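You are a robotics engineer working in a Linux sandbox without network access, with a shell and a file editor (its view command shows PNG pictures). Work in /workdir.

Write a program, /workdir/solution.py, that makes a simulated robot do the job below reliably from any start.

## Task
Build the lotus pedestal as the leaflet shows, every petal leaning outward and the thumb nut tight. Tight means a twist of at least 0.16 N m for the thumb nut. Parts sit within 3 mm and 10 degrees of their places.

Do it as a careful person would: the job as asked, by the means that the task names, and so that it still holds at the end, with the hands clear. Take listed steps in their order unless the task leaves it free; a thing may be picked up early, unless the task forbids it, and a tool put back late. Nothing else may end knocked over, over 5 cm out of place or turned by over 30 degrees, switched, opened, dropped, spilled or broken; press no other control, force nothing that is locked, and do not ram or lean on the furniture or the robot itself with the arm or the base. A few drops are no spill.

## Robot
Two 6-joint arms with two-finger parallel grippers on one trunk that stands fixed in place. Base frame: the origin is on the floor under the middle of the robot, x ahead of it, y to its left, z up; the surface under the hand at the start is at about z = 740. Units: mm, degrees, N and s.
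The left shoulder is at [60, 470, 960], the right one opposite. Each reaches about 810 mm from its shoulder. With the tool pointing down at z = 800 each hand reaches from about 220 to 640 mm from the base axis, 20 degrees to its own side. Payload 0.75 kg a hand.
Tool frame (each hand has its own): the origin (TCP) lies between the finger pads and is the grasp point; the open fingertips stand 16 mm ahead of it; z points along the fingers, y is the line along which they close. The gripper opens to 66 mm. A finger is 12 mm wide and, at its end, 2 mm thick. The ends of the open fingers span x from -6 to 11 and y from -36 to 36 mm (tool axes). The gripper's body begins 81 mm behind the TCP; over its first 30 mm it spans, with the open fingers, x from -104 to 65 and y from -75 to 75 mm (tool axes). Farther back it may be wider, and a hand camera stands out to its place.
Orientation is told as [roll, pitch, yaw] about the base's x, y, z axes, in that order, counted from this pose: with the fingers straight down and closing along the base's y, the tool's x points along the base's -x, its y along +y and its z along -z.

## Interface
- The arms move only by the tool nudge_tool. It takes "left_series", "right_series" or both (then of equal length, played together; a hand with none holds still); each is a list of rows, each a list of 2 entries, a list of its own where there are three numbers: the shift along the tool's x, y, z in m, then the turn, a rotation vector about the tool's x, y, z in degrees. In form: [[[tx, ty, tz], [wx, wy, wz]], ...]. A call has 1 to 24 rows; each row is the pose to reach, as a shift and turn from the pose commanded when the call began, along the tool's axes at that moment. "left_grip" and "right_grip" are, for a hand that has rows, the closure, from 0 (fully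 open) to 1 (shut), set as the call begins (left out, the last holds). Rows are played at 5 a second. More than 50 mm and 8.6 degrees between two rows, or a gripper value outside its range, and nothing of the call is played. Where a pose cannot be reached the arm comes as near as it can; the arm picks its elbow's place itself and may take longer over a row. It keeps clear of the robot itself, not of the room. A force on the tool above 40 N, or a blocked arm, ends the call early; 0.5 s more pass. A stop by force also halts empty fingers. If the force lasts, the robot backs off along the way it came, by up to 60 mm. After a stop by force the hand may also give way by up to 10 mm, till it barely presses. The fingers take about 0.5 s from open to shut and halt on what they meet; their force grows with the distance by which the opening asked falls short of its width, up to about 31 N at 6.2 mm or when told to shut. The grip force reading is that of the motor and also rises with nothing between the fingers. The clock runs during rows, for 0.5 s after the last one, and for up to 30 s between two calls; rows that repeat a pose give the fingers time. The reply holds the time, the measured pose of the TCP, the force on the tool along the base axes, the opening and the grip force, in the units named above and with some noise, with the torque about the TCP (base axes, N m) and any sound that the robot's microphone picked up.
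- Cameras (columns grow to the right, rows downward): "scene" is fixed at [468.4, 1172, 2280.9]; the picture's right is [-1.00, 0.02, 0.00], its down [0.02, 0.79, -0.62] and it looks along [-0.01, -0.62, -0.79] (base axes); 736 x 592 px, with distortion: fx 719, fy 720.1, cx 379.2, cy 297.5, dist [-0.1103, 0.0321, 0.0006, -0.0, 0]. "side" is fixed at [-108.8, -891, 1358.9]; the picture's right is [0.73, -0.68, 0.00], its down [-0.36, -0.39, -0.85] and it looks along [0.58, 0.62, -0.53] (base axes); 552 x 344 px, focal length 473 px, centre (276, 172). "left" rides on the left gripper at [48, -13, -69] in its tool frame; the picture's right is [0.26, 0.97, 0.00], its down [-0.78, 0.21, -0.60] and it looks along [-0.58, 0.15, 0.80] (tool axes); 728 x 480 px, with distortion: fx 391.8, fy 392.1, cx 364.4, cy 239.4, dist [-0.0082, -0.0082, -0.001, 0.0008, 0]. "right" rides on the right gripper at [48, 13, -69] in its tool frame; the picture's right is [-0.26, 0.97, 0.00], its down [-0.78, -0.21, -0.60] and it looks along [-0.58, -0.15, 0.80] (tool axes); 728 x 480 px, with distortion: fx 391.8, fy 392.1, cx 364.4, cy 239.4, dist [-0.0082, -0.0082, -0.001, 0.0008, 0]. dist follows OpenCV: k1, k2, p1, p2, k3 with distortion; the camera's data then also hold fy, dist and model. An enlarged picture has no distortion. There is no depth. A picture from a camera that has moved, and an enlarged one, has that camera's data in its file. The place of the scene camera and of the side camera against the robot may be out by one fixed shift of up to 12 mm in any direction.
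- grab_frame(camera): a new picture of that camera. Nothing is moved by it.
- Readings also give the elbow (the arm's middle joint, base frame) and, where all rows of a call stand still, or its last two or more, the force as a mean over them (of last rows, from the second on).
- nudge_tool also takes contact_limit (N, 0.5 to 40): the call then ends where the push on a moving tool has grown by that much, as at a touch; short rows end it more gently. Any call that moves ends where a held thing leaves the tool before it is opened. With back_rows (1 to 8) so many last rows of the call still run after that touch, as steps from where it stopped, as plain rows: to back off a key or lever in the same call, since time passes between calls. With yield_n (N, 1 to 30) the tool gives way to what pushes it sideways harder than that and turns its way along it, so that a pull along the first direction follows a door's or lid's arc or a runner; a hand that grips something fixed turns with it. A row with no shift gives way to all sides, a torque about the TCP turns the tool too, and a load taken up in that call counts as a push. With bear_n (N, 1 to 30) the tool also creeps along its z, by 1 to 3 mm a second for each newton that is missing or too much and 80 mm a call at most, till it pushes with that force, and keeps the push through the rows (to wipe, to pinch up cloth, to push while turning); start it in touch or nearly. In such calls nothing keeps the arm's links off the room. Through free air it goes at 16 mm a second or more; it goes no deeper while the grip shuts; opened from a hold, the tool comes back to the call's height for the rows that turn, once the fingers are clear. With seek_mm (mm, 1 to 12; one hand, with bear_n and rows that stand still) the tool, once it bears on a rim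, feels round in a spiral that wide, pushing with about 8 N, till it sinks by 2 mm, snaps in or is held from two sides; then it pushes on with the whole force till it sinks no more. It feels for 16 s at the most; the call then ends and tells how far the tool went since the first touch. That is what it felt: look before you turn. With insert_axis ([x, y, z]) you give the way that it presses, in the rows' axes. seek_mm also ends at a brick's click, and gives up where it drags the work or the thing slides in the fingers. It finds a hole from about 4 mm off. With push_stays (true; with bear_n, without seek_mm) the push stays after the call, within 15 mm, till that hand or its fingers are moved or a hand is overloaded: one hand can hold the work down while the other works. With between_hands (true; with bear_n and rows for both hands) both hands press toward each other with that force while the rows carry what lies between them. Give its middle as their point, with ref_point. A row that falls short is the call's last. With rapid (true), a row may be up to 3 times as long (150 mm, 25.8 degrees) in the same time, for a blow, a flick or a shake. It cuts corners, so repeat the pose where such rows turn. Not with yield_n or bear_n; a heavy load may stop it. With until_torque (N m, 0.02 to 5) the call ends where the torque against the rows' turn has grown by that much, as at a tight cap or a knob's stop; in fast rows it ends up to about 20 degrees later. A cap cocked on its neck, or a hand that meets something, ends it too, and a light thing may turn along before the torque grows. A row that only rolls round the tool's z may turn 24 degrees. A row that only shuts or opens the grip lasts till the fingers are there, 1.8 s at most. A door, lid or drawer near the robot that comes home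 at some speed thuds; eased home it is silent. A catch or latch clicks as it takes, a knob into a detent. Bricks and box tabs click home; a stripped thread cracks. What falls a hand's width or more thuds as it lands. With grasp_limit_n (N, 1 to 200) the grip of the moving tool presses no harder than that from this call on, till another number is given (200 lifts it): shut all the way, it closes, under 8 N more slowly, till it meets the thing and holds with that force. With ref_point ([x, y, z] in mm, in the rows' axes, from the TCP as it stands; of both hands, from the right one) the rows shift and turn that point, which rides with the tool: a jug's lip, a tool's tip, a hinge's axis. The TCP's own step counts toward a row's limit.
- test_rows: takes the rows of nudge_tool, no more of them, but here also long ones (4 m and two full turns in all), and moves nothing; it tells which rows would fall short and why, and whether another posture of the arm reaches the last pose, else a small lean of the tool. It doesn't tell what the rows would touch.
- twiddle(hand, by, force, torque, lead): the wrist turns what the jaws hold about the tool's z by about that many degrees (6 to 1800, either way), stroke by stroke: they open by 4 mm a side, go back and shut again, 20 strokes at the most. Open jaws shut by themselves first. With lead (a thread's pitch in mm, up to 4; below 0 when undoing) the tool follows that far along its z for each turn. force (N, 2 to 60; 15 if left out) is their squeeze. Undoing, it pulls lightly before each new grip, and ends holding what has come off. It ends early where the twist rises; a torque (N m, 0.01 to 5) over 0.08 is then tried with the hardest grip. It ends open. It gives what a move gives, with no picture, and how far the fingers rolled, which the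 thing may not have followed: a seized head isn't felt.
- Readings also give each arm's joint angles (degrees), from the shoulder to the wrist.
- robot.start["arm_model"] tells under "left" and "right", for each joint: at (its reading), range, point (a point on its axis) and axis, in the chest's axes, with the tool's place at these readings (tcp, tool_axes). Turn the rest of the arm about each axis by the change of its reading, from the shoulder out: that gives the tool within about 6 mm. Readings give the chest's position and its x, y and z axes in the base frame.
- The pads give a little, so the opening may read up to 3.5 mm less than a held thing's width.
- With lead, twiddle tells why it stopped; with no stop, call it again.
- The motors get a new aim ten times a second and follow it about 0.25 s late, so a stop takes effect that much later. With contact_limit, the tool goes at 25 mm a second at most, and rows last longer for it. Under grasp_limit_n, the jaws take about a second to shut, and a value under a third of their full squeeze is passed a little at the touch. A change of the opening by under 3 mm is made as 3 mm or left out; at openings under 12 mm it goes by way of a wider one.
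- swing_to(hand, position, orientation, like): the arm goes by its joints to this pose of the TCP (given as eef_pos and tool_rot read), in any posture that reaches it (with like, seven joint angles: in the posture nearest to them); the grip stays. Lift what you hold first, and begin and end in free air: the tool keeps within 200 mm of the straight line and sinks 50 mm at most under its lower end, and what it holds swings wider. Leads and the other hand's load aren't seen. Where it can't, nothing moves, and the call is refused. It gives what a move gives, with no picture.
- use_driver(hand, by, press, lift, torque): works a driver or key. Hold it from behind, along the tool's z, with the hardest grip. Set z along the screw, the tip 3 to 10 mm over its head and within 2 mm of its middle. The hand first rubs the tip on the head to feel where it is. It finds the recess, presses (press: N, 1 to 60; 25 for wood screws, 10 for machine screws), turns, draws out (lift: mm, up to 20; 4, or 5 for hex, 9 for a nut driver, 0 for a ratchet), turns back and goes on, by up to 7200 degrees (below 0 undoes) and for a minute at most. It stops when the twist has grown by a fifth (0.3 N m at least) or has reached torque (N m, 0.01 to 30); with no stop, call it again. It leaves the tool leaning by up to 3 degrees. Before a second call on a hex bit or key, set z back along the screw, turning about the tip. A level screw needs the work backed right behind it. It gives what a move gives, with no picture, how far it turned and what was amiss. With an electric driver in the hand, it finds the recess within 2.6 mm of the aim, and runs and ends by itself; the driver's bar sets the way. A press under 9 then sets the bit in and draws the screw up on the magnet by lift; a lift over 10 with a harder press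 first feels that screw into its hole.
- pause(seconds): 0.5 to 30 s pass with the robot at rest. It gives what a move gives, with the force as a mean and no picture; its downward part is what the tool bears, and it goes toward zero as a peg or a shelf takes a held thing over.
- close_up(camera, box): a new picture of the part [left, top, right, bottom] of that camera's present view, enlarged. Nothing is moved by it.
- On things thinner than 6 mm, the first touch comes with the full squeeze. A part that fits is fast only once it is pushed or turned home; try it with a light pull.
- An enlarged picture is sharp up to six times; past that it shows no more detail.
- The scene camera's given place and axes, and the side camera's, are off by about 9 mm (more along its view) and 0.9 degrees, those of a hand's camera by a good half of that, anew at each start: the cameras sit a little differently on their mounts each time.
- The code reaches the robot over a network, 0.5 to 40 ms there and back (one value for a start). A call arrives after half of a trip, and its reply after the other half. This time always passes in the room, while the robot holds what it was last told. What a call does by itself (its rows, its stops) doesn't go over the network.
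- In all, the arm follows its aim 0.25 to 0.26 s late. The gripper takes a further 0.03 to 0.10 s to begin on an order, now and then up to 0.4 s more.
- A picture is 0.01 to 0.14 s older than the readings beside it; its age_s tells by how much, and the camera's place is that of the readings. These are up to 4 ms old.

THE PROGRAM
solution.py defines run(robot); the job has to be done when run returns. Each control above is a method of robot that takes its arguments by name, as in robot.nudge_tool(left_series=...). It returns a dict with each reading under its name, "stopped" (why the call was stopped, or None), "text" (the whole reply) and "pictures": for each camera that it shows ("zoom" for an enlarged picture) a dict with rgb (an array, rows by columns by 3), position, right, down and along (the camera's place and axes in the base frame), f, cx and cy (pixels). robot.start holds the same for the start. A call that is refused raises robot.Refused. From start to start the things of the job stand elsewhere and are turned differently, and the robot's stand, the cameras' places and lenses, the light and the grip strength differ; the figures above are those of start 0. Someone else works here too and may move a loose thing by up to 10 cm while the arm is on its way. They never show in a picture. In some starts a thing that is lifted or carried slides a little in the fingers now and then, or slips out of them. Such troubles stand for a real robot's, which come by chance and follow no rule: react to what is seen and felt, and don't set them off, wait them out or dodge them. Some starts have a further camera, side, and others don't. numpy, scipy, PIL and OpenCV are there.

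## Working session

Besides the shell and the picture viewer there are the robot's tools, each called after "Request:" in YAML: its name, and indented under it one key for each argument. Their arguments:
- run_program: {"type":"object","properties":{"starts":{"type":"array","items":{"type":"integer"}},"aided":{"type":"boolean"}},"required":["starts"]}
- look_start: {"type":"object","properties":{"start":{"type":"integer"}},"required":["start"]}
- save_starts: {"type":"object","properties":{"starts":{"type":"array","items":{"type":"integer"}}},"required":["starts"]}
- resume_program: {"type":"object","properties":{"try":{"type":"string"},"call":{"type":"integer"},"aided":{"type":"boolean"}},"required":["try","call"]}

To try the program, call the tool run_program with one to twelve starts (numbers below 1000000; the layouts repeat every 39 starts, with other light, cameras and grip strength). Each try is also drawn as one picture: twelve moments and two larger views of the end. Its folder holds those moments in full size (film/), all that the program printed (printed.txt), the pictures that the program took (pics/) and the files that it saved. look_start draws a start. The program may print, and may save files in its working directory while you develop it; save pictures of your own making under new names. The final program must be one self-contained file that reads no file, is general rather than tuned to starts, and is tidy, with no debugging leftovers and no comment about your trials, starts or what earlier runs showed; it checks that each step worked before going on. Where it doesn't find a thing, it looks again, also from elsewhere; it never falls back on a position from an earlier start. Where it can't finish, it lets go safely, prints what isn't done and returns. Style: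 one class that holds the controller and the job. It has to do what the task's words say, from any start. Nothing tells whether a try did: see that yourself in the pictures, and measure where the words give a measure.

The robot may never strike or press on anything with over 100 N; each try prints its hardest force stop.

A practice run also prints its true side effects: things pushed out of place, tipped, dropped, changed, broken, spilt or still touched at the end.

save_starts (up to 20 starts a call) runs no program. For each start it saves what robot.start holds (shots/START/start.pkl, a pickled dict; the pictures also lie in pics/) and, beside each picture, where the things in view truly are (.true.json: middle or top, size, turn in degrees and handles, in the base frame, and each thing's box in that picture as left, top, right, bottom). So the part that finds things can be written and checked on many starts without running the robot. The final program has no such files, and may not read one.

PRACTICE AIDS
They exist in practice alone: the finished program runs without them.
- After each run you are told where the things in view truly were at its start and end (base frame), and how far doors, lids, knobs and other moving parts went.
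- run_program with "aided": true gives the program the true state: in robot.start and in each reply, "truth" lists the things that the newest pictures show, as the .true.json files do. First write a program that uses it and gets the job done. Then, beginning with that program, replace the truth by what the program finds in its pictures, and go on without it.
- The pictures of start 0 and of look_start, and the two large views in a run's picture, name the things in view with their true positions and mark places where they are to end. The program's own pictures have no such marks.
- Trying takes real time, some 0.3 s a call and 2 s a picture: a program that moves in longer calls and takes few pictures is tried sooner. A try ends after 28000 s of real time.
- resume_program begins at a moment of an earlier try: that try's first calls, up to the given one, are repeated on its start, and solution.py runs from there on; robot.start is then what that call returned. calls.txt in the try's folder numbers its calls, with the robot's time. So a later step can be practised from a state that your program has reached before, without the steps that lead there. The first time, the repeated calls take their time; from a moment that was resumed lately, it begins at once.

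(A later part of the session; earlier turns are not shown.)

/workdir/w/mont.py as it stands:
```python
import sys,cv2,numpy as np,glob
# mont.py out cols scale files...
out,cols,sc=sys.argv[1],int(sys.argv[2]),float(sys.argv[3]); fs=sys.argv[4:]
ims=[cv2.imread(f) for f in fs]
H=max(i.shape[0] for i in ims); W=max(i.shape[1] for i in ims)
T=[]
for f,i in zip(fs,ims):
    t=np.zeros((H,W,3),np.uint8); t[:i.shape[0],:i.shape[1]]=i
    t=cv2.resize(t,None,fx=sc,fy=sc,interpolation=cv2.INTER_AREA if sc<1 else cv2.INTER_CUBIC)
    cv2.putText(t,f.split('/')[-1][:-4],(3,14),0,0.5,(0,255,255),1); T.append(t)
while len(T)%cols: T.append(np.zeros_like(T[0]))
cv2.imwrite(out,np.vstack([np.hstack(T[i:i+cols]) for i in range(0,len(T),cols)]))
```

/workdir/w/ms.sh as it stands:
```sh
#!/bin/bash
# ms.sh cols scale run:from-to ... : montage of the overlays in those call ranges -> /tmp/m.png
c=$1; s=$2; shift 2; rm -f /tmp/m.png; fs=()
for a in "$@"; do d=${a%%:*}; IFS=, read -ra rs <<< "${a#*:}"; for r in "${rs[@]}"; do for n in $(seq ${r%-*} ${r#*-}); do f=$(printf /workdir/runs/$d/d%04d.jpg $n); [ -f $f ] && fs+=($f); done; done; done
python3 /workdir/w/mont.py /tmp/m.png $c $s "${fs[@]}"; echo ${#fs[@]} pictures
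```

Request:
run_program:
  starts: [10,19,23,25,7,17,27,28,29,30,8,20]
  aided: true

```text
start 10: the program ran to its end; ended at 1811 s after 1136 calls; force stops 0; side effects: none; picture: runs/029_start10/film.png
truly, at the start (base frame, mm): pedestal base middle [441.0, -41.0, 844.0], turned -63.0 degrees; petal skirt middle [450.0, 135.0, 755.0], turned -90.0 degrees; ribbed bead middle [338.0, 170.0, 751.0], turned 63.0 degrees; flower plate middle [470.0, -259.0, 748.0], turned 165.0 degrees; wide petal ring middle [367.0, -496.0, 754.0], turned 0.0 degrees; narrow petal ring middle [406.0, 354.0, 753.0], turned 32.0 degrees; stamen collar middle [365.0, -330.0, 746.0], turned 127.0 degrees; seed pod middle [474.0, -449.0, 757.0], turned -73.0 degrees; large petal middle [568.0, 502.0, 746.0], turned 129.0 degrees; large petal middle [547.0, 246.0, 762.0], turned 14.0 degrees; large petal middle [716.0, 354.0, 746.0], turned -80.0 degrees; large petal middle [648.0, 493.0, 746.0], turned 155.0 degrees; large petal middle [422.0, 468.0, 746.0], turned -169.0 degrees; large petal middle [720.0, 258.0, 746.0], turned 63.0 degrees; small petal middle [652.0, -532.0, 746.0], turned -45.0 degrees; small petal middle [597.0, -290.0, 746.0], turned 163.0 degrees
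truly, at the end (base frame, mm): pedestal base middle [398.0, -49.0, 844.0], turned 159.0 degrees; petal skirt middle [398.0, -49.0, 781.0], turned 94.0 degrees; ribbed bead middle [398.0, -48.0, 807.0], turned -164.0 degrees; flower plate middle [398.0, -48.0, 826.0], turned 10.0 degrees; wide petal ring middle [398.0, -49.0, 849.0], turned 160.0 degrees; narrow petal ring middle [398.0, -49.0, 876.0], turned -79.0 degrees; stamen collar middle [398.0, -49.0, 895.0], turned 174.0 degrees; seed pod middle [398.0, -48.0, 917.0], turned -170.0 degrees; large petal middle [450.0, -68.0, 872.0], turned -20.0 degrees; large petal middle [356.0, -84.0, 872.0], turned -140.0 degrees; large petal middle [408.0, -103.0, 872.0], turned -80.0 degrees; large petal middle [441.0, -13.0, 872.0], turned 40.0 degrees; large petal middle [389.0, 6.0, 872.0], turned 100.0 degrees; large petal middle [347.0, -29.0, 872.0], turned 160.0 degrees; small petal middle [410.0, -13.0, 896.0], turned 71.0 degrees; small petal middle [435.0, -41.0, 896.0], turned 11.0 degrees
The pedestal is built; the nut took 0.28 N m.
built 20 calls 1136 sim 1811.3 real 4776 cpu 189

start 19: the program ran to its end; ended at 1725 s after 1085 calls; force stops 0; side effects: none; picture: runs/029_start19/film.png
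truly, at the start (base frame, mm): pedestal base middle [450.0, 60.0, 844.0], turned -60.0 degrees; petal skirt middle [450.0, 235.0, 755.0], turned -90.0 degrees; ribbed bead middle [516.0, 384.0, 751.0], turned -109.0 degrees; flower plate middle [485.0, -111.0, 748.0], turned -89.0 degrees; wide petal ring middle [478.0, -225.0, 754.0], turned -86.0 degrees; narrow petal ring middle [477.0, 631.0, 753.0], turned 8.0 degrees; stamen collar middle [384.0, -231.0, 746.0], turned 109.0 degrees; seed pod middle [447.0, -433.0, 757.0], turned -8.0 degrees; large petal middle [348.0, 435.0, 746.0], turned 166.0 degrees; large petal middle [394.0, 575.0, 746.0], turned 40.0 degrees; large petal middle [391.0, 337.0, 746.0], turned -20.0 degrees; large petal middle [696.0, 538.0, 746.0], turned 129.0 degrees; large petal middle [685.0, 411.0, 764.0], turned -140.0 degrees; large petal middle [670.0, 332.0, 781.0], turned -176.0 degrees; small petal middle [471.0, -371.0, 746.0], turned -42.0 degrees; small petal middle [645.0, -190.0, 756.0], turned -107.0 degrees
truly, at the end (base frame, mm): pedestal base middle [418.0, -45.0, 844.0], turned 23.0 degrees; petal skirt middle [419.0, -46.0, 781.0], turned -31.0 degrees; ribbed bead middle [419.0, -46.0, 807.0], turned 153.0 degrees; flower plate middle [419.0, -46.0, 826.0], turned -37.0 degrees; wide petal ring middle [418.0, -45.0, 849.0], turned -96.0 degrees; narrow petal ring middle [418.0, -45.0, 876.0], turned 144.0 degrees; stamen collar middle [418.0, -46.0, 895.0], turned -56.0 degrees; seed pod middle [418.0, -46.0, 917.0], turned -9.0 degrees; large petal middle [463.0, -78.0, 872.0], turned -36.0 degrees; large petal middle [425.0, 10.0, 872.0], turned 84.0 degrees; large petal middle [368.0, -68.0, 872.0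], turned -156.0 degrees; large petal middle [412.0, -101.0, 872.0], turned -96.0 degrees; large petal middle [469.0, -23.0, 872.0], turned 24.0 degrees; large petal middle [374.0, -13.0, 872.0], turned 144.0 degrees; small petal middle [434.0, -80.0, 896.0], turned -66.0 degrees; small petal middle [403.0, -11.0, 896.0], turned 114.0 degrees
The pedestal is built; the nut took 0.26 N m.
built 20 calls 1085 sim 1724.5 real 4636 cpu 239

start 23: the program ran to its end; ended at 1800 s after 1053 calls; force stops 0; side effects: none; picture: runs/029_start23/film.png
truly, at the start (base frame, mm): pedestal base middle [400.0, -40.0, 844.0], turned -60.0 degrees; petal skirt middle [397.0, 175.0, 755.0], turned 95.0 degrees; ribbed bead middle [557.0, 491.0, 751.0], turned 87.0 degrees; flower plate middle [410.0, -210.0, 748.0], turned -90.0 degrees; wide petal ring middle [412.0, -326.0, 754.0], turned -84.0 degrees; narrow petal ring middle [425.0, 433.0, 753.0], turned -131.0 degrees; stamen collar middle [325.0, -515.0, 746.0], turned -97.0 degrees; seed pod middle [291.0, -241.0, 757.0], turned -117.0 degrees; large petal middle [430.0, 311.0, 746.0], turned 39.0 degrees; large petal middle [647.0, 516.0, 746.0], turned -3.0 degrees; large petal middle [512.0, 220.0, 781.0], turned -180.0 degrees; large petal middle [581.0, 382.0, 781.0], turned -180.0 degrees; large petal middle [662.0, 382.0, 746.0], turned 105.0 degrees; large petal middle [582.0, 220.0, 781.0], turned -180.0 degrees; small petal middle [477.0, -598.0, 746.0], turned -24.0 degrees; small petal middle [676.0, -354.0, 746.0], turned 103.0 degrees
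truly, at the end (base frame, mm): pedestal base middle [363.0, -42.0, 844.0], turned 120.0 degrees; petal skirt middle [363.0, -42.0, 781.0], turned 126.0 degrees; ribbed bead middle [363.0, -42.0, 807.0], turned -35.0 degrees; flower plate middle [363.0, -42.0, 826.0], turned 54.0 degrees; wide petal ring middle [363.0, -42.0, 849.0], turned 59.0 degrees; narrow petal ring middle [363.0, -43.0, 876.0], turned 3.0 degrees; stamen collar middle [362.0, -42.0, 895.0], turned -88.0 degrees; seed pod middle [291.0, -241.0, 757.0], turned -117.0 degrees; large petal middle [391.0, 5.0, 872.0], turned 59.0 degrees; large petal middle [418.0, -43.0, 872.0], turned -1.0 degrees; large petal middle [334.0, -90.0, 872.0], turned -121.0 degrees; large petal middle [389.0, -91.0, 872.0], turned -61.0 degrees; large petal middle [336.0, 6.0, 872.0], turned 119.0 degrees; large petal middle [307.0, -41.0, 872.0], turned 179.0 degrees; small petal middle [365.0, -80.0, 896.0], turned -87.0 degrees; small petal middle [329.0, -26.0, 896.0], turned 153.0 degrees
Gave up: no way to the small petal.
Not done: 1 x small petal not fitted, 1 x seed pod not fitted, 1 x thumb nut not fitted, thumb nut not tight
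built 17 calls 1053 sim 1800.2 real 4453 cpu 278

start 25: the program ran to its end; ended at 2136 s after 1312 calls; force stops 0; side effects: none; picture: runs/029_start25/film.png
truly, at the start (base frame, mm): pedestal base middle [400.0, 10.0, 844.0], turned -60.0 degrees; petal skirt middle [388.0, 190.0, 755.0], turned -95.0 degrees; ribbed bead middle [337.0, 500.0, 751.0], turned -119.0 degrees; flower plate middle [362.0, -162.0, 749.0], turned -89.0 degrees; wide petal ring middle [437.0, -283.0, 754.0], turned 177.0 degrees; narrow petal ring middle [447.0, 382.0, 753.0], turned -88.0 degrees; stamen collar middle [333.0, -288.0, 746.0], turned 104.0 degrees; seed pod middle [490.0, -494.0, 757.0], turned 172.0 degrees; large petal middle [441.0, 534.0, 746.0], turned 68.0 degrees; large petal middle [664.0, 294.0, 746.0], turned -30.0 degrees; large petal middle [422.0, 286.0, 746.0], turned -79.0 degrees; large petal middle [349.0, 342.0, 746.0], turned -25.0 degrees; large petal middle [664.0, 429.0, 746.0], turned 103.0 degrees; large petal middle [562.0, 560.0, 746.0], turned 80.0 degrees; small petal middle [287.0, -198.0, 746.0], turned 38.0 degrees; small petal middle [654.0, -285.0, 746.0], turned 111.0 degrees
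truly, at the end (base frame, mm): pedestal base middle [350.0, -23.0, 844.0], turned -19.0 degrees; petal skirt middle [351.0, -23.0, 781.0], turned -96.0 degrees; ribbed bead middle [350.0, -23.0, 807.0], turned 117.0 degrees; flower plate middle [350.0, -23.0, 826.0], turned -67.0 degrees; wide petal ring middle [350.0, -23.0, 849.0], turned -79.0 degrees; narrow petal ring middle [350.0, -23.0, 876.0], turned -77.0 degrees; stamen collar middle [350.0, -23.0, 895.0], turned -109.0 degrees; seed pod middle [350.0, -22.0, 917.0], turned -121.0 degrees; large petal middle [361.0, -77.0, 872.0], turned -79.0 degrees; large petal middle [403.0, -41.0, 872.0], turned -19.0 degrees; large petal middle [391.0, 14.0, 872.0], turned 41.0 degrees; large petal middle [298.0, -5.0, 872.0], turned 161.0 degrees; large petal middle [339.0, 31.0, 872.0], turned 101.0 degrees; large petal middle [308.0, -60.0, 872.0], turned -139.0 degrees; small petal middle [387.0, -15.0, 896.0], turned 13.0 degrees; small petal middle [376.0, -51.0, 896.0], turned -47.0 degrees
The pedestal is built; the nut took 0.28 N m.
built 20 calls 1312 sim 2136.2 real 5672 cpu 290

start 7: the program ran to its end; ended at 1172 s after 795 calls; force stops 0; side effects: none; picture: runs/029_start7/film.png
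truly, at the start (base frame, mm): pedestal base middle [363.0, -12.0, 844.0], turned -92.0 degrees; petal skirt middle [392.0, 178.0, 755.0], turned -92.0 degrees; ribbed bead middle [437.0, 284.0, 751.0], turned -178.0 degrees; flower plate middle [401.0, -168.0, 748.0], turned -110.0 degrees; wide petal ring middle [429.0, -320.0, 754.0], turned -87.0 degrees; narrow petal ring middle [406.0, 514.0, 753.0], turned 60.0 degrees; stamen collar middle [317.0, -302.0, 746.0], turned -109.0 degrees; seed pod middle [415.0, -492.0, 757.0], turned -94.0 degrees; large petal middle [655.0, 320.0, 746.0], turned 150.0 degrees; large petal middle [304.0, 222.0, 746.0], turned 0.0 degrees; large petal middle [514.0, 268.0, 781.0], turned -177.0 degrees; large petal middle [337.0, 358.0, 746.0], turned -91.0 degrees; large petal middle [552.0, 532.0, 746.0], turned 170.0 degrees; large petal middle [672.0, 450.0, 746.0], turned 82.0 degrees; small petal middle [417.0, -396.0, 746.0], turned 131.0 degrees; small petal middle [651.0, -361.0, 746.0], turned 73.0 degrees
truly, at the end (base frame, mm): pedestal base middle [358.0, -13.0, 844.0], turned 81.0 degrees; petal skirt middle [358.0, -13.0, 781.0], turned -75.0 degrees; ribbed bead middle [358.0, -12.0, 807.0], turned 178.0 degrees; flower plate middle [358.0, -13.0, 826.0], turned 107.0 degrees; wide petal ring middle [358.0, -13.0, 849.0], turned -160.0 degrees; narrow petal ring middle [358.0, -13.0, 876.0], turned 82.0 degrees; stamen collar middle [358.0, -14.0, 895.0], turned -110.0 degrees; seed pod middle [415.0, -492.0, 757.0], turned -94.0 degrees; large petal middle [349.0, -68.0, 872.0], turned -100.0 degrees; large petal middle [316.0, 22.0, 872.0], turned 140.0 degrees; large petal middle [401.0, -48.0,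 872.0], turned -40.0 degrees; large petal middle [410.0, 6.0, 872.0], turned 20.0 degrees; large petal middle [367.0, 42.0, 872.0], turned 80.0 degrees; large petal middle [306.0, -32.0, 872.0], turned -160.0 degrees; small petal middle [417.0, -396.0, 746.0], turned 131.0 degrees; small petal middle [651.0, -361.0, 746.0], turned 73.0 degrees
Gave up: the base isn't where it was.
Not done: 4 x small petal not fitted, 1 x seed pod not fitted, 1 x thumb nut not fitted, thumb nut not tight
built 14 calls 795 sim 1171.5 real 3100 cpu 141

start 17: the program ran to its end; ended at 2392 s after 1302 calls; force stops 0; side effects: lotus large on the floor; picture: runs/029_start17/film.png
truly, at the start (base frame, mm): pedestal base middle [500.0, 60.0, 844.0], turned -60.0 degrees; petal skirt middle [486.0, 338.0, 755.0], turned -93.0 degrees; ribbed bead middle [427.0, 220.0, 751.0], turned -100.0 degrees; flower plate middle [514.0, -112.0, 748.0], turned -95.0 degrees; wide petal ring middle [506.0, -232.0, 754.0], turned -100.0 degrees; narrow petal ring middle [425.0, 501.0, 753.0], turned -131.0 degrees; stamen collar middle [397.0, -191.0, 746.0], turned -124.0 degrees; seed pod middle [544.0, -485.0, 757.0], turned -129.0 degrees; large petal middle [500.0, 587.0, 746.0], turned -96.0 degrees; large petal middle [577.0, 400.0, 746.0], turned -68.0 degrees; large petal middle [627.0, 321.0, 781.0], turned 176.0 degrees; large petal middle [769.0, 439.0, 746.0], turned 98.0 degrees; large petal middle [615.0, 572.0, 746.0], turned -163.0 degrees; large petal middle [697.0, 316.0, 781.0], turned 176.0 degrees; small petal middle [761.0, -362.0, 746.0], turned -95.0 degrees; small petal middle [569.0, -312.0, 746.0], turned 49.0 degrees
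truly, at the end (base frame, mm): pedestal base middle [431.0, 21.0, 844.0], turned -154.0 degrees; petal skirt middle [431.0, 21.0, 781.0], turned 103.0 degrees; ribbed bead middle [432.0, 21.0, 807.0], turned 115.0 degrees; flower plate middle [430.0, 21.0, 826.0], turned 158.0 degrees; wide petal ring middle [431.0, 21.0, 849.0], turned 143.0 degrees; narrow petal ring middle [425.0, 501.0, 753.0], turned -131.0 degrees; stamen collar middle [397.0, -191.0, 746.0], turned -124.0 degrees; seed pod middle [544.0, -485.0, 757.0], turned -129.0 degrees; large petal middle [386.0, 54.0, 872.0], turned 143.0 degrees; large petal middle [380.0, 0.0, 872.0], turned -157.0 degrees; large petal middle [482.0, 43.0, 872.0], turned 23.0 degrees; large petal middle [424.0, -34.0, 872.0], turned -97.0 degrees; large petal middle [180.0, -134.0, 52.0], turned -1.0 degrees; large petal middle [437.0, 76.0, 872.0], turned 83.0 degrees; small petal middle [761.0, -362.0, 746.0], turned -95.0 degrees; small petal middle [569.0, -312.0, 746.0], turned 49.0 degrees
Gave up: no large petal is to be seen.
Not done: 1 x large petal not fitted, 1 x narrow petal ring not fitted, 1 x stamen collar not fitted, 6 x small petal not fitted, 1 x seed pod not fitted, 1 x thumb nut not fitted, thumb nut not tight
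built 9 calls 1302 sim 2391.8 real 6046 cpu 631

start 27: the program ran to its end; ended at 1889 s after 1225 calls; force stops 0; side effects: none; picture: runs/029_start27/film.png
truly, at the start (base frame, mm): pedestal base middle [400.0, 110.0, 844.0], turned -60.0 degrees; petal skirt middle [403.0, 290.0, 755.0], turned -90.0 degrees; ribbed bead middle [434.0, 456.0, 751.0], turned 163.0 degrees; flower plate middle [418.0, -105.0, 748.0], turned -95.0 degrees; wide petal ring middle [416.0, -219.0, 754.0], turned -90.0 degrees; narrow petal ring middle [367.0, 555.0, 753.0], turned -1.0 degrees; stamen collar middle [319.0, -94.0, 746.0], turned 0.0 degrees; seed pod middle [340.0, -370.0, 757.0], turned -89.0 degrees; large petal middle [660.0, 371.0, 752.0], turned -179.0 degrees; large petal middle [350.0, 432.0, 746.0], turned 97.0 degrees; large petal middle [582.0, 643.0, 746.0], turned 16.0 degrees; large petal middle [447.0, 616.0, 746.0], turned 164.0 degrees; large petal middle [614.0, 469.0, 764.0], turned -151.0 degrees; large petal middle [290.0, 290.0, 746.0], turned 107.0 degrees; small petal middle [633.0, -339.0, 746.0], turned -11.0 degrees; small petal middle [587.0, -112.0, 747.0], turned 79.0 degrees
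truly, at the end (base frame, mm): pedestal base middle [343.0, -43.0, 844.0], turned 106.0 degrees; petal skirt middle [343.0, -43.0, 781.0], turned 77.0 degrees; ribbed bead middle [343.0, -43.0, 807.0], turned -87.0 degrees; flower plate middle [342.0, -43.0, 826.0], turned 5.0 degrees; wide petal ring middle [343.0, -43.0, 849.0], turned -13.0 degrees; narrow petal ring middle [343.0, -43.0, 876.0], turned -71.0 degrees; stamen collar middle [343.0, -43.0, 895.0], turned -56.0 degrees; seed pod middle [342.0, -43.0, 917.0], turned 142.0 degrees; large petal middle [359.0, -96.0, 872.0], turned -73.0 degrees; large petal middle [327.0, 10.0, 872.0], turned 107.0 degrees; large petal middle [305.0, -83.0, 872.0], turned -133.0 degrees; large petal middle [381.0, -3.0, 872.0], turned 47.0 degrees; large petal middle [397.0, -55.0, 872.0], turned -13.0 degrees; large petal middle [289.0, -30.0, 872.0], turned 167.0 degrees; small petal middle [350.0, -6.0, 896.0], turned 79.0 degrees; small petal middle [371.0, -68.0, 896.0], turned -41.0 degrees
The pedestal is built; the nut took 0.27 N m.
built 20 calls 1225 sim 1889.2 real 5252 cpu 210

start 28: the program ran to its end; ended at 1542 s after 992 calls; force stops 0; side effects: none; picture: runs/029_start28/film.png
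truly, at the start (base frame, mm): pedestal base middle [370.0, 60.0, 844.0], turned -12.0 degrees; petal skirt middle [405.0, 248.0, 755.0], turned -89.0 degrees; ribbed bead middle [293.0, 276.0, 751.0], turned 90.0 degrees; flower plate middle [383.0, -104.0, 748.0], turned 85.0 degrees; wide petal ring middle [620.0, -447.0, 754.0], turned 70.0 degrees; narrow petal ring middle [373.0, 574.0, 753.0], turned -153.0 degrees; stamen collar middle [295.0, -116.0, 746.0], turned -52.0 degrees; seed pod middle [427.0, -324.0, 757.0], turned -48.0 degrees; large petal middle [361.0, 376.0, 746.0], turned 33.0 degrees; large petal middle [305.0, 502.0, 746.0], turned 111.0 degrees; large petal middle [524.0, 324.0, 781.0], turned 180.0 degrees; large petal middle [588.0, 633.0, 746.0], turned 37.0 degrees; large petal middle [439.0, 457.0, 746.0], turned 172.0 degrees; large petal middle [621.0, 314.0, 764.0], turned -157.0 degrees; small petal middle [286.0, -310.0, 746.0], turned 95.0 degrees; small petal middle [476.0, -497.0, 746.0], turned 167.0 degrees
truly, at the end (base frame, mm): pedestal base middle [344.0, -37.0, 844.0], turned 61.0 degrees; petal skirt middle [344.0, -37.0, 781.0], turned 169.0 degrees; ribbed bead middle [344.0, -37.0, 807.0], turned -99.0 degrees; flower plate middle [344.0, -38.0, 826.0], turned 108.0 degrees; wide petal ring middle [344.0, -37.0, 849.0], turned -123.0 degrees; narrow petal ring middle [344.0, -37.0, 876.0], turned -57.0 degrees; stamen collar middle [344.0, -37.0, 895.0], turned 75.0 degrees; seed pod middle [344.0, -38.0, 917.0], turned -22.0 degrees; large petal middle [289.0, -34.0, 872.0], turned 177.0 degrees; large petal middle [369.0, -87.0, 872.0], turned -63.0 degrees; large petal middle [319.0, 12.0, 872.0],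 turned 117.0 degrees; large petal middle [314.0, -84.0, 872.0], turned -123.0 degrees; large petal middle [399.0, -40.0, 872.0], turned -3.0 degrees; large petal middle [374.0, 9.0, 872.0], turned 57.0 degrees; small petal middle [375.0, -16.0, 896.0], turned 33.0 degrees; small petal middle [346.0, -75.0, 896.0], turned -87.0 degrees
The pedestal is built; the nut took 0.27 N m.
built 20 calls 992 sim 1542.3 real 4194 cpu 186

start 29: the program ran to its end; ended at 1928 s after 1271 calls; force stops 0; side effects: none; picture: runs/029_start29/film.png
truly, at the start (base frame, mm): pedestal base middle [450.0, -40.0, 844.0], turned -60.0 degrees; petal skirt middle [462.0, 149.0, 755.0], turned -92.0 degrees; ribbed bead middle [335.0, 186.0, 751.0], turned -44.0 degrees; flower plate middle [440.0, -220.0, 748.0], turned -93.0 degrees; wide petal ring middle [486.0, -393.0, 754.0], turned 179.0 degrees; narrow petal ring middle [383.0, 452.0, 753.0], turned -75.0 degrees; stamen collar middle [367.0, -454.0, 746.0], turned -105.0 degrees; seed pod middle [363.0, -340.0, 757.0], turned -18.0 degrees; large petal middle [696.0, 476.0, 746.0], turned 2.0 degrees; large petal middle [580.0, 384.0, 764.0], turned -35.0 degrees; large petal middle [488.0, 322.0, 746.0], turned 105.0 degrees; large petal middle [387.0, 293.0, 746.0], turned -159.0 degrees; large petal middle [723.0, 258.0, 746.0], turned 120.0 degrees; large petal middle [678.0, 382.0, 764.0], turned -144.0 degrees; small petal middle [718.0, -346.0, 746.0], turned 135.0 degrees; small petal middle [563.0, -482.0, 746.0], turned -158.0 degrees
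truly, at the end (base frame, mm): pedestal base middle [402.0, -52.0, 844.0], turned -37.0 degrees; petal skirt middle [403.0, -52.0, 781.0], turned -47.0 degrees; ribbed bead middle [403.0, -52.0, 807.0], turned 65.0 degrees; flower plate middle [403.0, -52.0, 826.0], turned 6.0 degrees; wide petal ring middle [402.0, -52.0, 849.0], turned -96.0 degrees; narrow petal ring middle [403.0, -52.0, 876.0], turned 83.0 degrees; stamen collar middle [403.0, -52.0, 895.0], turned 58.0 degrees; seed pod middle [402.0, -52.0, 917.0], turned -96.0 degrees; large petal middle [408.0, 3.0, 872.0], turned 84.0 degrees; large petal middle [358.0, -20.0, 872.0], turned 144.0 degrees; large petal middle [352.0, -75.0, 872.0], turned -156.0 degrees; large petal middle [397.0, -107.0, 872.0], turned -96.0 degrees; large petal middle [447.0, -84.0, 872.0], turned -36.0 degrees; large petal middle [453.0, -29.0, 872.0], turned 24.0 degrees; small petal middle [440.0, -57.0, 896.0], turned -7.0 degrees; small petal middle [425.0, -22.0, 896.0], turned 53.0 degrees
The pedestal is built; the nut took 0.31 N m.
built 20 calls 1271 sim 1927.9 real 5397 cpu 233

start 30: the program ran to its end; ended at 1491 s after 942 calls; force stops 0; side effects: none; picture: runs/029_start30/film.png
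truly, at the start (base frame, mm): pedestal base middle [400.0, -90.0, 844.0], turned -60.0 degrees; petal skirt middle [372.0, 94.0, 755.0], turned -96.0 degrees; ribbed bead middle [334.0, 242.0, 751.0], turned 95.0 degrees; flower plate middle [382.0, -266.0, 748.0], turned -82.0 degrees; wide petal ring middle [442.0, -399.0, 754.0], turned -14.0 degrees; narrow petal ring middle [414.0, 242.0, 753.0], turned -7.0 degrees; stamen collar middle [331.0, -578.0, 746.0], turned 73.0 degrees; seed pod middle [452.0, -572.0, 757.0], turned -48.0 degrees; large petal middle [532.0, 458.0, 746.0], turned 11.0 degrees; large petal middle [474.0, 293.0, 746.0], turned -110.0 degrees; large petal middle [669.0, 286.0, 746.0], turned -52.0 degrees; large petal middle [628.0, 476.0, 746.0], turned 63.0 degrees; large petal middle [659.0, 216.0, 746.0], turned 103.0 degrees; large petal middle [404.0, 429.0, 746.0], turned 116.0 degrees; small petal middle [342.0, -473.0, 746.0], turned -103.0 degrees; small petal middle [552.0, -413.0, 777.0], turned 179.0 degrees
truly, at the end (base frame, mm): pedestal base middle [361.0, -78.0, 844.0], turned -21.0 degrees; petal skirt middle [361.0, -77.0, 781.0], turned -20.0 degrees; ribbed bead middle [361.0, -77.0, 807.0], turned -9.0 degrees; flower plate middle [360.0, -77.0, 826.0], turned -98.0 degrees; wide petal ring middle [361.0, -77.0, 849.0], turned -23.0 degrees; narrow petal ring middle [361.0, -77.0, 876.0], turned 160.0 degrees; stamen collar middle [361.0, -77.0, 895.0], turned -87.0 degrees; seed pod middle [361.0, -77.0, 917.0], turned -21.0 degrees; large petal middle [310.0, -55.0, 872.0], turned 157.0 degrees; large petal middle [317.0, -111.0, 872.0], turned -143.0 degrees; large petal middle [354.0, -22.0, 872.0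], turned 97.0 degrees; large petal middle [405.0, -44.0, 872.0], turned 37.0 degrees; large petal middle [412.0, -99.0, 872.0], turned -23.0 degrees; large petal middle [367.0, -132.0, 872.0], turned -83.0 degrees; small petal middle [348.0, -113.0, 896.0], turned -110.0 degrees; small petal middle [373.0, -42.0, 896.0], turned 70.0 degrees
The pedestal is built; the nut took 0.31 N m.
built 20 calls 942 sim 1491.5 real 4176 cpu 159

start 8: the program ran to its end; ended at 1226 s after 766 calls; force stops 0; side effects: none; picture: runs/029_start8/film.png
truly, at the start (base frame, mm): pedestal base middle [450.0, 60.0, 844.0], turned -60.0 degrees; petal skirt middle [476.0, 237.0, 755.0], turned -89.0 degrees; ribbed bead middle [369.0, 360.0, 751.0], turned 80.0 degrees; flower plate middle [460.0, -110.0, 748.0], turned -90.0 degrees; wide petal ring middle [460.0, -240.0, 754.0], turned -90.0 degrees; narrow petal ring middle [456.0, 541.0, 753.0], turned -31.0 degrees; stamen collar middle [576.0, -423.0, 746.0], turned 170.0 degrees; seed pod middle [468.0, -357.0, 757.0], turned 169.0 degrees; large petal middle [430.0, 447.0, 746.0], turned 6.0 degrees; large petal middle [447.0, 333.0, 746.0], turned -112.0 degrees; large petal middle [574.0, 324.0, 781.0], turned 180.0 degrees; large petal middle [606.0, 624.0, 746.0], turned -165.0 degrees; large petal middle [731.0, 327.0, 774.0], turned -26.0 degrees; large petal middle [539.0, 525.0, 746.0], turned -161.0 degrees; small petal middle [370.0, -140.0, 746.0], turned 44.0 degrees; small petal middle [541.0, -335.0, 763.0], turned 105.0 degrees
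truly, at the end (base frame, mm): pedestal base middle [389.0, 1.0, 844.0], turned -63.0 degrees; petal skirt middle [389.0, 1.0, 781.0], turned -177.0 degrees; ribbed bead middle [389.0, 2.0, 807.0], turned -116.0 degrees; flower plate middle [388.0, 1.0, 826.0], turned -40.0 degrees; wide petal ring middle [388.0, 2.0, 849.0], turned -2.0 degrees; narrow petal ring middle [388.0, 1.0, 876.0], turned -3.0 degrees; stamen collar middle [388.0, 1.0, 895.0], turned -5.0 degrees; seed pod middle [389.0, 2.0, 917.0], turned 95.0 degrees; large petal middle [430.0, 447.0, 746.0], turned 6.0 degrees; large petal middle [447.0, 333.0, 746.0], turned -112.0 degrees; large petal middle [574.0, 324.0, 781.0], turned 180.0 degrees; large petal middle [606.0, 624.0, 746.0], turned -165.0 degrees; large petal middle [539.0, 525.0, 746.0], turned -161.0 degrees; small petal middle [370.0, -140.0, 746.0], turned 44.0 degrees; small petal middle [541.0, -335.0, 763.0], turned 105.0 degrees; small petal middle [374.0, -239.0, 746.0], turned 18.0 degrees
thumb nut gave up it took too many tries
built 7 calls 766 sim 1226.1 real 2877 cpu 126

start 20: the program ran to its end; ended at 321 s after 212 calls; force stops 0; side effects: lotus skirt is still touched; picture: runs/029_start20/film.png
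truly, at the start (base frame, mm): pedestal base middle [355.0, -95.0, 844.0], turned 17.0 degrees; petal skirt middle [373.0, 113.0, 755.0], turned -95.0 degrees; ribbed bead middle [332.0, 256.0, 751.0], turned -8.0 degrees; flower plate middle [412.0, -286.0, 748.0], turned -85.0 degrees; wide petal ring middle [406.0, -398.0, 754.0], turned -89.0 degrees; narrow petal ring middle [371.0, 397.0, 753.0], turned -166.0 degrees; stamen collar middle [308.0, -282.0, 746.0], turned 24.0 degrees; seed pod middle [386.0, -586.0, 757.0], turned -129.0 degrees; large petal middle [524.0, 336.0, 781.0], turned 180.0 degrees; large petal middle [472.0, 471.0, 746.0], turned -128.0 degrees; large petal middle [421.0, 235.0, 746.0], turned 8.0 degrees; large petal middle [594.0, 336.0, 781.0], turned 180.0 degrees; large petal middle [669.0, 251.0, 746.0], turned -81.0 degrees; large petal middle [663.0, 372.0, 746.0], turned -146.0 degrees; small petal middle [301.0, -357.0, 746.0], turned 127.0 degrees; small petal middle [287.0, -439.0, 746.0], turned 179.0 degrees
truly, at the end (base frame, mm): pedestal base middle [355.0, -95.0, 844.0], turned 17.0 degrees; petal skirt middle [393.0, -365.0, 992.0], turned -169.0 degrees; ribbed bead middle [332.0, 256.0, 751.0], turned -8.0 degrees; flower plate middle [412.0, -286.0, 748.0], turned -85.0 degrees; wide petal ring middle [406.0, -398.0, 754.0], turned -89.0 degrees; narrow petal ring middle [371.0, 397.0, 753.0], turned -166.0 degrees; stamen collar middle [308.0, -282.0, 746.0], turned 24.0 degrees; seed pod middle [386.0, -586.0, 757.0], turned -129.0 degrees; large petal middle [524.0, 336.0, 781.0], turned 180.0 degrees; large petal middle [472.0, 471.0, 746.0], turned -128.0 degrees; large petal middle [421.0, 235.0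, 746.0], turned 8.0 degrees; large petal middle [594.0, 336.0, 781.0], turned 180.0 degrees; large petal middle [669.0, 251.0, 746.0], turned -81.0 degrees; large petal middle [663.0, 372.0, 746.0], turned -146.0 degrees; small petal middle [301.0, -357.0, 746.0], turned 127.0 degrees; small petal middle [287.0, -439.0, 746.0], turned 179.0 degrees
petal skirt gave up there is no place to lay the petal skirt down
ribbed bead gave up there is no place to lay the petal skirt down
flower plate gave up there is no place to lay the petal skirt down
wide petal ring gave up there is no place to lay the petal skirt down
narrow petal ring gave up there is no place to lay the petal skirt down
stamen collar gave up there is no place to lay the petal skirt down
seed pod gave up there is no place to lay the petal skirt down
thumb nut gave up there is no place to lay the petal skirt down
built 0 calls 212 sim 320.7 real 890 cpu 68
```

```bash
cd /workdir; cp -r src old/c9; cat w/errs.sh w/lg.sh; bash w/errs.sh 029 900
```

```text
#!/bin/bash
# errs.sh runprefix : exceptions and stops, runs of the same message merged
for d in /workdir/runs/$1*; do echo "== $(basename $d)"; grep -h "!!\|SKIP\|SOUND\|STOPPED\|> push\|> lay_down" $d/log.txt | sed -E "s/ [0-9]+s\] +/ /; s/^\[//; s/RuntimeError\(.//; s/.\)$//; s/!! //; s/STOPPED nudge_tool stopped in row [0-9]+ //; s/; the commanded.*//; s/ (left|right) .*@.*//; s/the //g; s/large petal/LP/; s/small petal/SP/" | awk '{n=$1; $1=""; if($0==p){c++} else {if(p!="") printf "%s%s%s; ", f, p, (c>1?" x"c:""); p=$0; f=n; c=1}} END{printf "%s%s%s\n", f, p, (c>1?" x"c:"")}' | cut -c1-${2:-1100}; done
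#!/bin/bash
# lg.sh rundir fromcall [lines]
awk -v f=${2:-0} '{n=substr($1,2)+0; if(n>=f||$1!~/^\[/) print}' /workdir/runs/$1/log.txt | grep -v " add " | grep -v "> locate_base" | cut -c1-150 | head -${3:-70}
== 029_start10
354 > push; 378 (left hand): held thing left tool; 414 > push; 424 inspect LP isn't where it was; 448 > lay_down right; 479 (right hand): held thing left tool; 483 hand_over LP slipped; 674 > lay_down left; 747 insert SP missed its slot; 817 > push; 818 push no way to SP; 823 > push; 894 (right hand): held thing left tool; 894 SOUND heard: thud; 895 STOPPED swing_to stopped (right hand): held thing left tool; 898 hand_over SP slipped; 1058 (right hand): torque grew by amount asked; 1112 (right hand): held thing left tool
== 029_start17
232 (left hand): held thing left tool; 232 SOUND heard: thud, thud, thud; 236 hand_over LP slipped; 243 take LP isn't where it was; 254 (left hand): held thing left tool; 258 hand_over LP slipped; 296 take LP isn't where it was; 347 > push x2; 375 take grip on LP failed x3; 443 > push; 488 inspect LP isn't where it was; 567 search_for no LP is to be seen x20
== 029_start19
194 (left hand): held thing left tool; 194 SOUND heard: thud; 198 hand_over LP slipped; 331 > push; 347 > lay_down left x2; 699 (right hand): held thing left tool; 791 > lay_down right; 838 > push x6; 1020 (right hand): torque grew by amount asked x2; 1060 (right hand): held thing left tool
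== 029_start20
93 > lay_down right; 93 lay_down there is no place to lay petal skirt down; 95 > lay_down right; 95 lay_down there is no place to lay petal skirt down; 98 > lay_down right; 98 lay_down there is no place to lay petal skirt down; 101 > lay_down right; 101 lay_down there is no place to lay petal skirt down; 102 > lay_down right; 102 lay_down there is no place to lay petal skirt down; 103 > lay_down right; 103 lay_down there is no place to lay petal skirt down; 104 > lay_down right; 104 lay_down there is no place to lay petal skirt down; 105 > lay_down right; 105 lay_down there is no place to lay petal skirt down; 106 > lay_down right; 106 lay_down there is no place to lay petal skirt down; 107 > lay_down right; 107 lay_down there is no place to lay petal skirt down; 108 > lay_down right; 108 lay_down there is no place to lay petal skirt down; 113 > lay_down right; 113 lay_down there is no p
== 029_start23
275 take LP isn't where it was; 404 > lay_down left; 702 fetch SP can be neither gripped nor pushed free; 705 > push; 726 > lay_down right; 777 fetch SP can be neither gripped nor pushed free x3; 792 > push; 803 fetch SP can be neither gripped nor pushed free; 843 > push x4; 875 push no way to SP; 880 > push x11
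== 029_start25
349 (left hand): held thing left tool; 382 > lay_down left; 475 insert LP isn't seen in jaws x2; 698 (right hand): held thing left tool; 700 take grip on SP failed; 713 (right hand): held thing left tool; 713 take SP slipped; 717 > push; 736 (right hand): held thing left tool; 736 SOUND heard: thud; 740 hand_over SP slipped; 743 > push x2; 763 inspect SP isn't where it was; 768 > push; 778 fetch SP can be neither gripped nor pushed free; 803 > lay_down left; 851 fetch SP can be neither gripped nor pushed free; 856 > push x2; 875 inspect SP isn't where it was; 880 > push x6; 965 insert base isn't where it was; 998 > push; 1016 > lay_down right; 1134 set_on_stud thumb nut doesn't go over stud; 1135 > lay_down right; 1157 set_on_stud thumb nut isn't seen in jaws; 1182 (right hand): torque grew by amount asked x8; 1281 (right hand): held thing left tool
== 029_start27
199 take grip on LP failed; 444 insert LP missed its slot; 447 > lay_down right; 490 (right hand): held thing left tool; 538 > lay_down left; 823 > push; 858 > lay_down left; 907 > push; 982 insert SP missed its slot; 1077 set_on_stud thumb nut doesn't go over stud; 1078 > lay_down right; 1138 (right hand): torque grew by amount asked x2; 1199 (right hand): held thing left tool
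== 029_start28
132 take grip on flower plate failed x2; 217 take grip on LP failed x2; 363 take LP isn't where it was; 729 > lay_down right x2; 928 (right hand): torque grew by amount asked x4
== 029_start29
430 > push x6; 527 inspect LP isn't where it was; 530 > push x3; 567 > lay_down left; 761 (right hand): held thing left tool; 761 SOUND heard: thud; 765 hand_over SP slipped; 811 > push x3; 946 > lay_down right; 1063 (right hand): torque grew by amount asked x12; 1181 turn_nut thumb nut doesn't get tight; 1190 (right hand): torque grew by amount asked x6
== 029_start30
353 > push x2; 371 inspect LP isn't where it was; 382 (left hand): held thing left tool; 382 take LP slipped; 388 > push x2; 627 take SP isn't where it was; 768 > lay_down right; 905 (right hand): torque grew by amount asked x2
== 029_start7
175 put_on_post wide petal ring doesn't go over post; 421 (left hand): held thing left tool; 471 > lay_down left; 554 inspect a rack has been moved; 641 > push; 693 shift_base base isn't where it was x20
== 029_start8
84 take grip on petal skirt failed; 107 > lay_down right; 170 > lay_down left; 232 > lay_down right; 282 hand_over other hand missed flower plate; 321 hand_over other hand missed wide petal ring; 364 > lay_down right; 459 > lay_down left x2; 593 > lay_down right; 643 > lay_down left; 702 > lay_down right x4
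```

```bash
cd /workdir && bash w/lg.sh 029_start7 680 50; rm -f /tmp/m.png; bash w/ms.sh 3 0.7 029_start7:680-700
```

```text
[682 1085s]  settle left -> 1.42
[683 1087s]  peck left -> [0.0 0.0 0.0]
[684 1088s]  lower left -> 0.61
[685 1088s]  true_view view685 -> 0.74
[685 1088s]  petal_in -> sup=0.62 share=0.35 rise=-0.3
[685 1088s]  stands_on_ring right -> False
[686 1089s]  grip left -> 21.10
[687 1090s]  > confirm_petal right small petal [19.9 -11.5 137.0 0.0 0.0 -29.9]
[688 1090s]   true_view view688 -> 0.66
[688 1090s]   petal_in -> sup=0.64 share=0.56 rise=0.4
[688 1090s] > arrange_base 100
[690 1094s]  > shift_base right [354.8 -10.1 740.0 0.0 0.0 -57.8]
[693 1100s]   true_view view693 -> 0.15
[693 1100s]   !! shift_base RuntimeError("the base isn't where it was")
[694 1102s] > arrange_base 100
[696 1103s]  > shift_base right [354.6 -10.1 740.0 0.0 0.0 -57.8]
[698 1104s]   true_view view698 -> 0.15
[698 1104s]   !! shift_base RuntimeError("the base isn't where it was")
[699 1105s] > arrange_base 100
[701 1106s]  > shift_base right [354.7 -9.9 740.0 0.0 0.0 -57.8]
[703 1107s]   true_view view703 -> 0.14
[703 1107s]   !! shift_base RuntimeError("the base isn't where it was")
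[704 1108s] > arrange_base 100
[706 1109s]  > shift_base right [355.0 -9.8 740.0 0.0 0.0 -57.8]
[708 1110s]   true_view view708 -> 0.13
[708 1110s]   !! shift_base RuntimeError("the base isn't where it was")
[709 1111s] > arrange_base 100
[711 1112s]  > shift_base right [354.4 -10.0 740.0 0.0 0.0 -57.8]
[713 1113s]   true_view view713 -> 0.11
[713 1113s]   !! shift_base RuntimeError("the base isn't where it was")
[714 1114s] > arrange_base 100
[716 1115s]  > shift_base right [354.9 -10.3 740.0 0.0 0.0 -57.9]
[718 1116s]   true_view view718 -> 0.14
[718 1116s]   !! shift_base RuntimeError("the base isn't where it was")
[719 1117s] > arrange_base 100
[721 1118s]  > shift_base right [354.7 -9.9 740.0 0.0 0.0 -57.7]
[723 1120s]   true_view view723 -> 0.14
[723 1120s]   !! shift_base RuntimeError("the base isn't where it was")
[724 1121s] > arrange_base 100
[726 1122s]  > shift_base right [355.0 -9.7 740.0 0.0 0.0 -57.8]
[728 1122s]   true_view view728 -> 0.16
[728 1122s]   !! shift_base RuntimeError("the base isn't where it was")
[729 1124s] > arrange_base 100
[731 1125s]  > shift_base right [354.6 -9.9 740.0 0.0 0.0 -57.9]
[733 1126s]   true_view view733 -> 0.13
[733 1126s]   !! shift_base RuntimeError("the base isn't where it was")
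[734 1127s] > arrange_base 100
[736 1128s]  > shift_base right [354.8 -10.6 740.0 0.0 0.0 -57.8]
[738 1129s]   true_view view738 -> 0.12
[738 1129s]   !! shift_base RuntimeError("the base isn't where it was")
6 pictures
```

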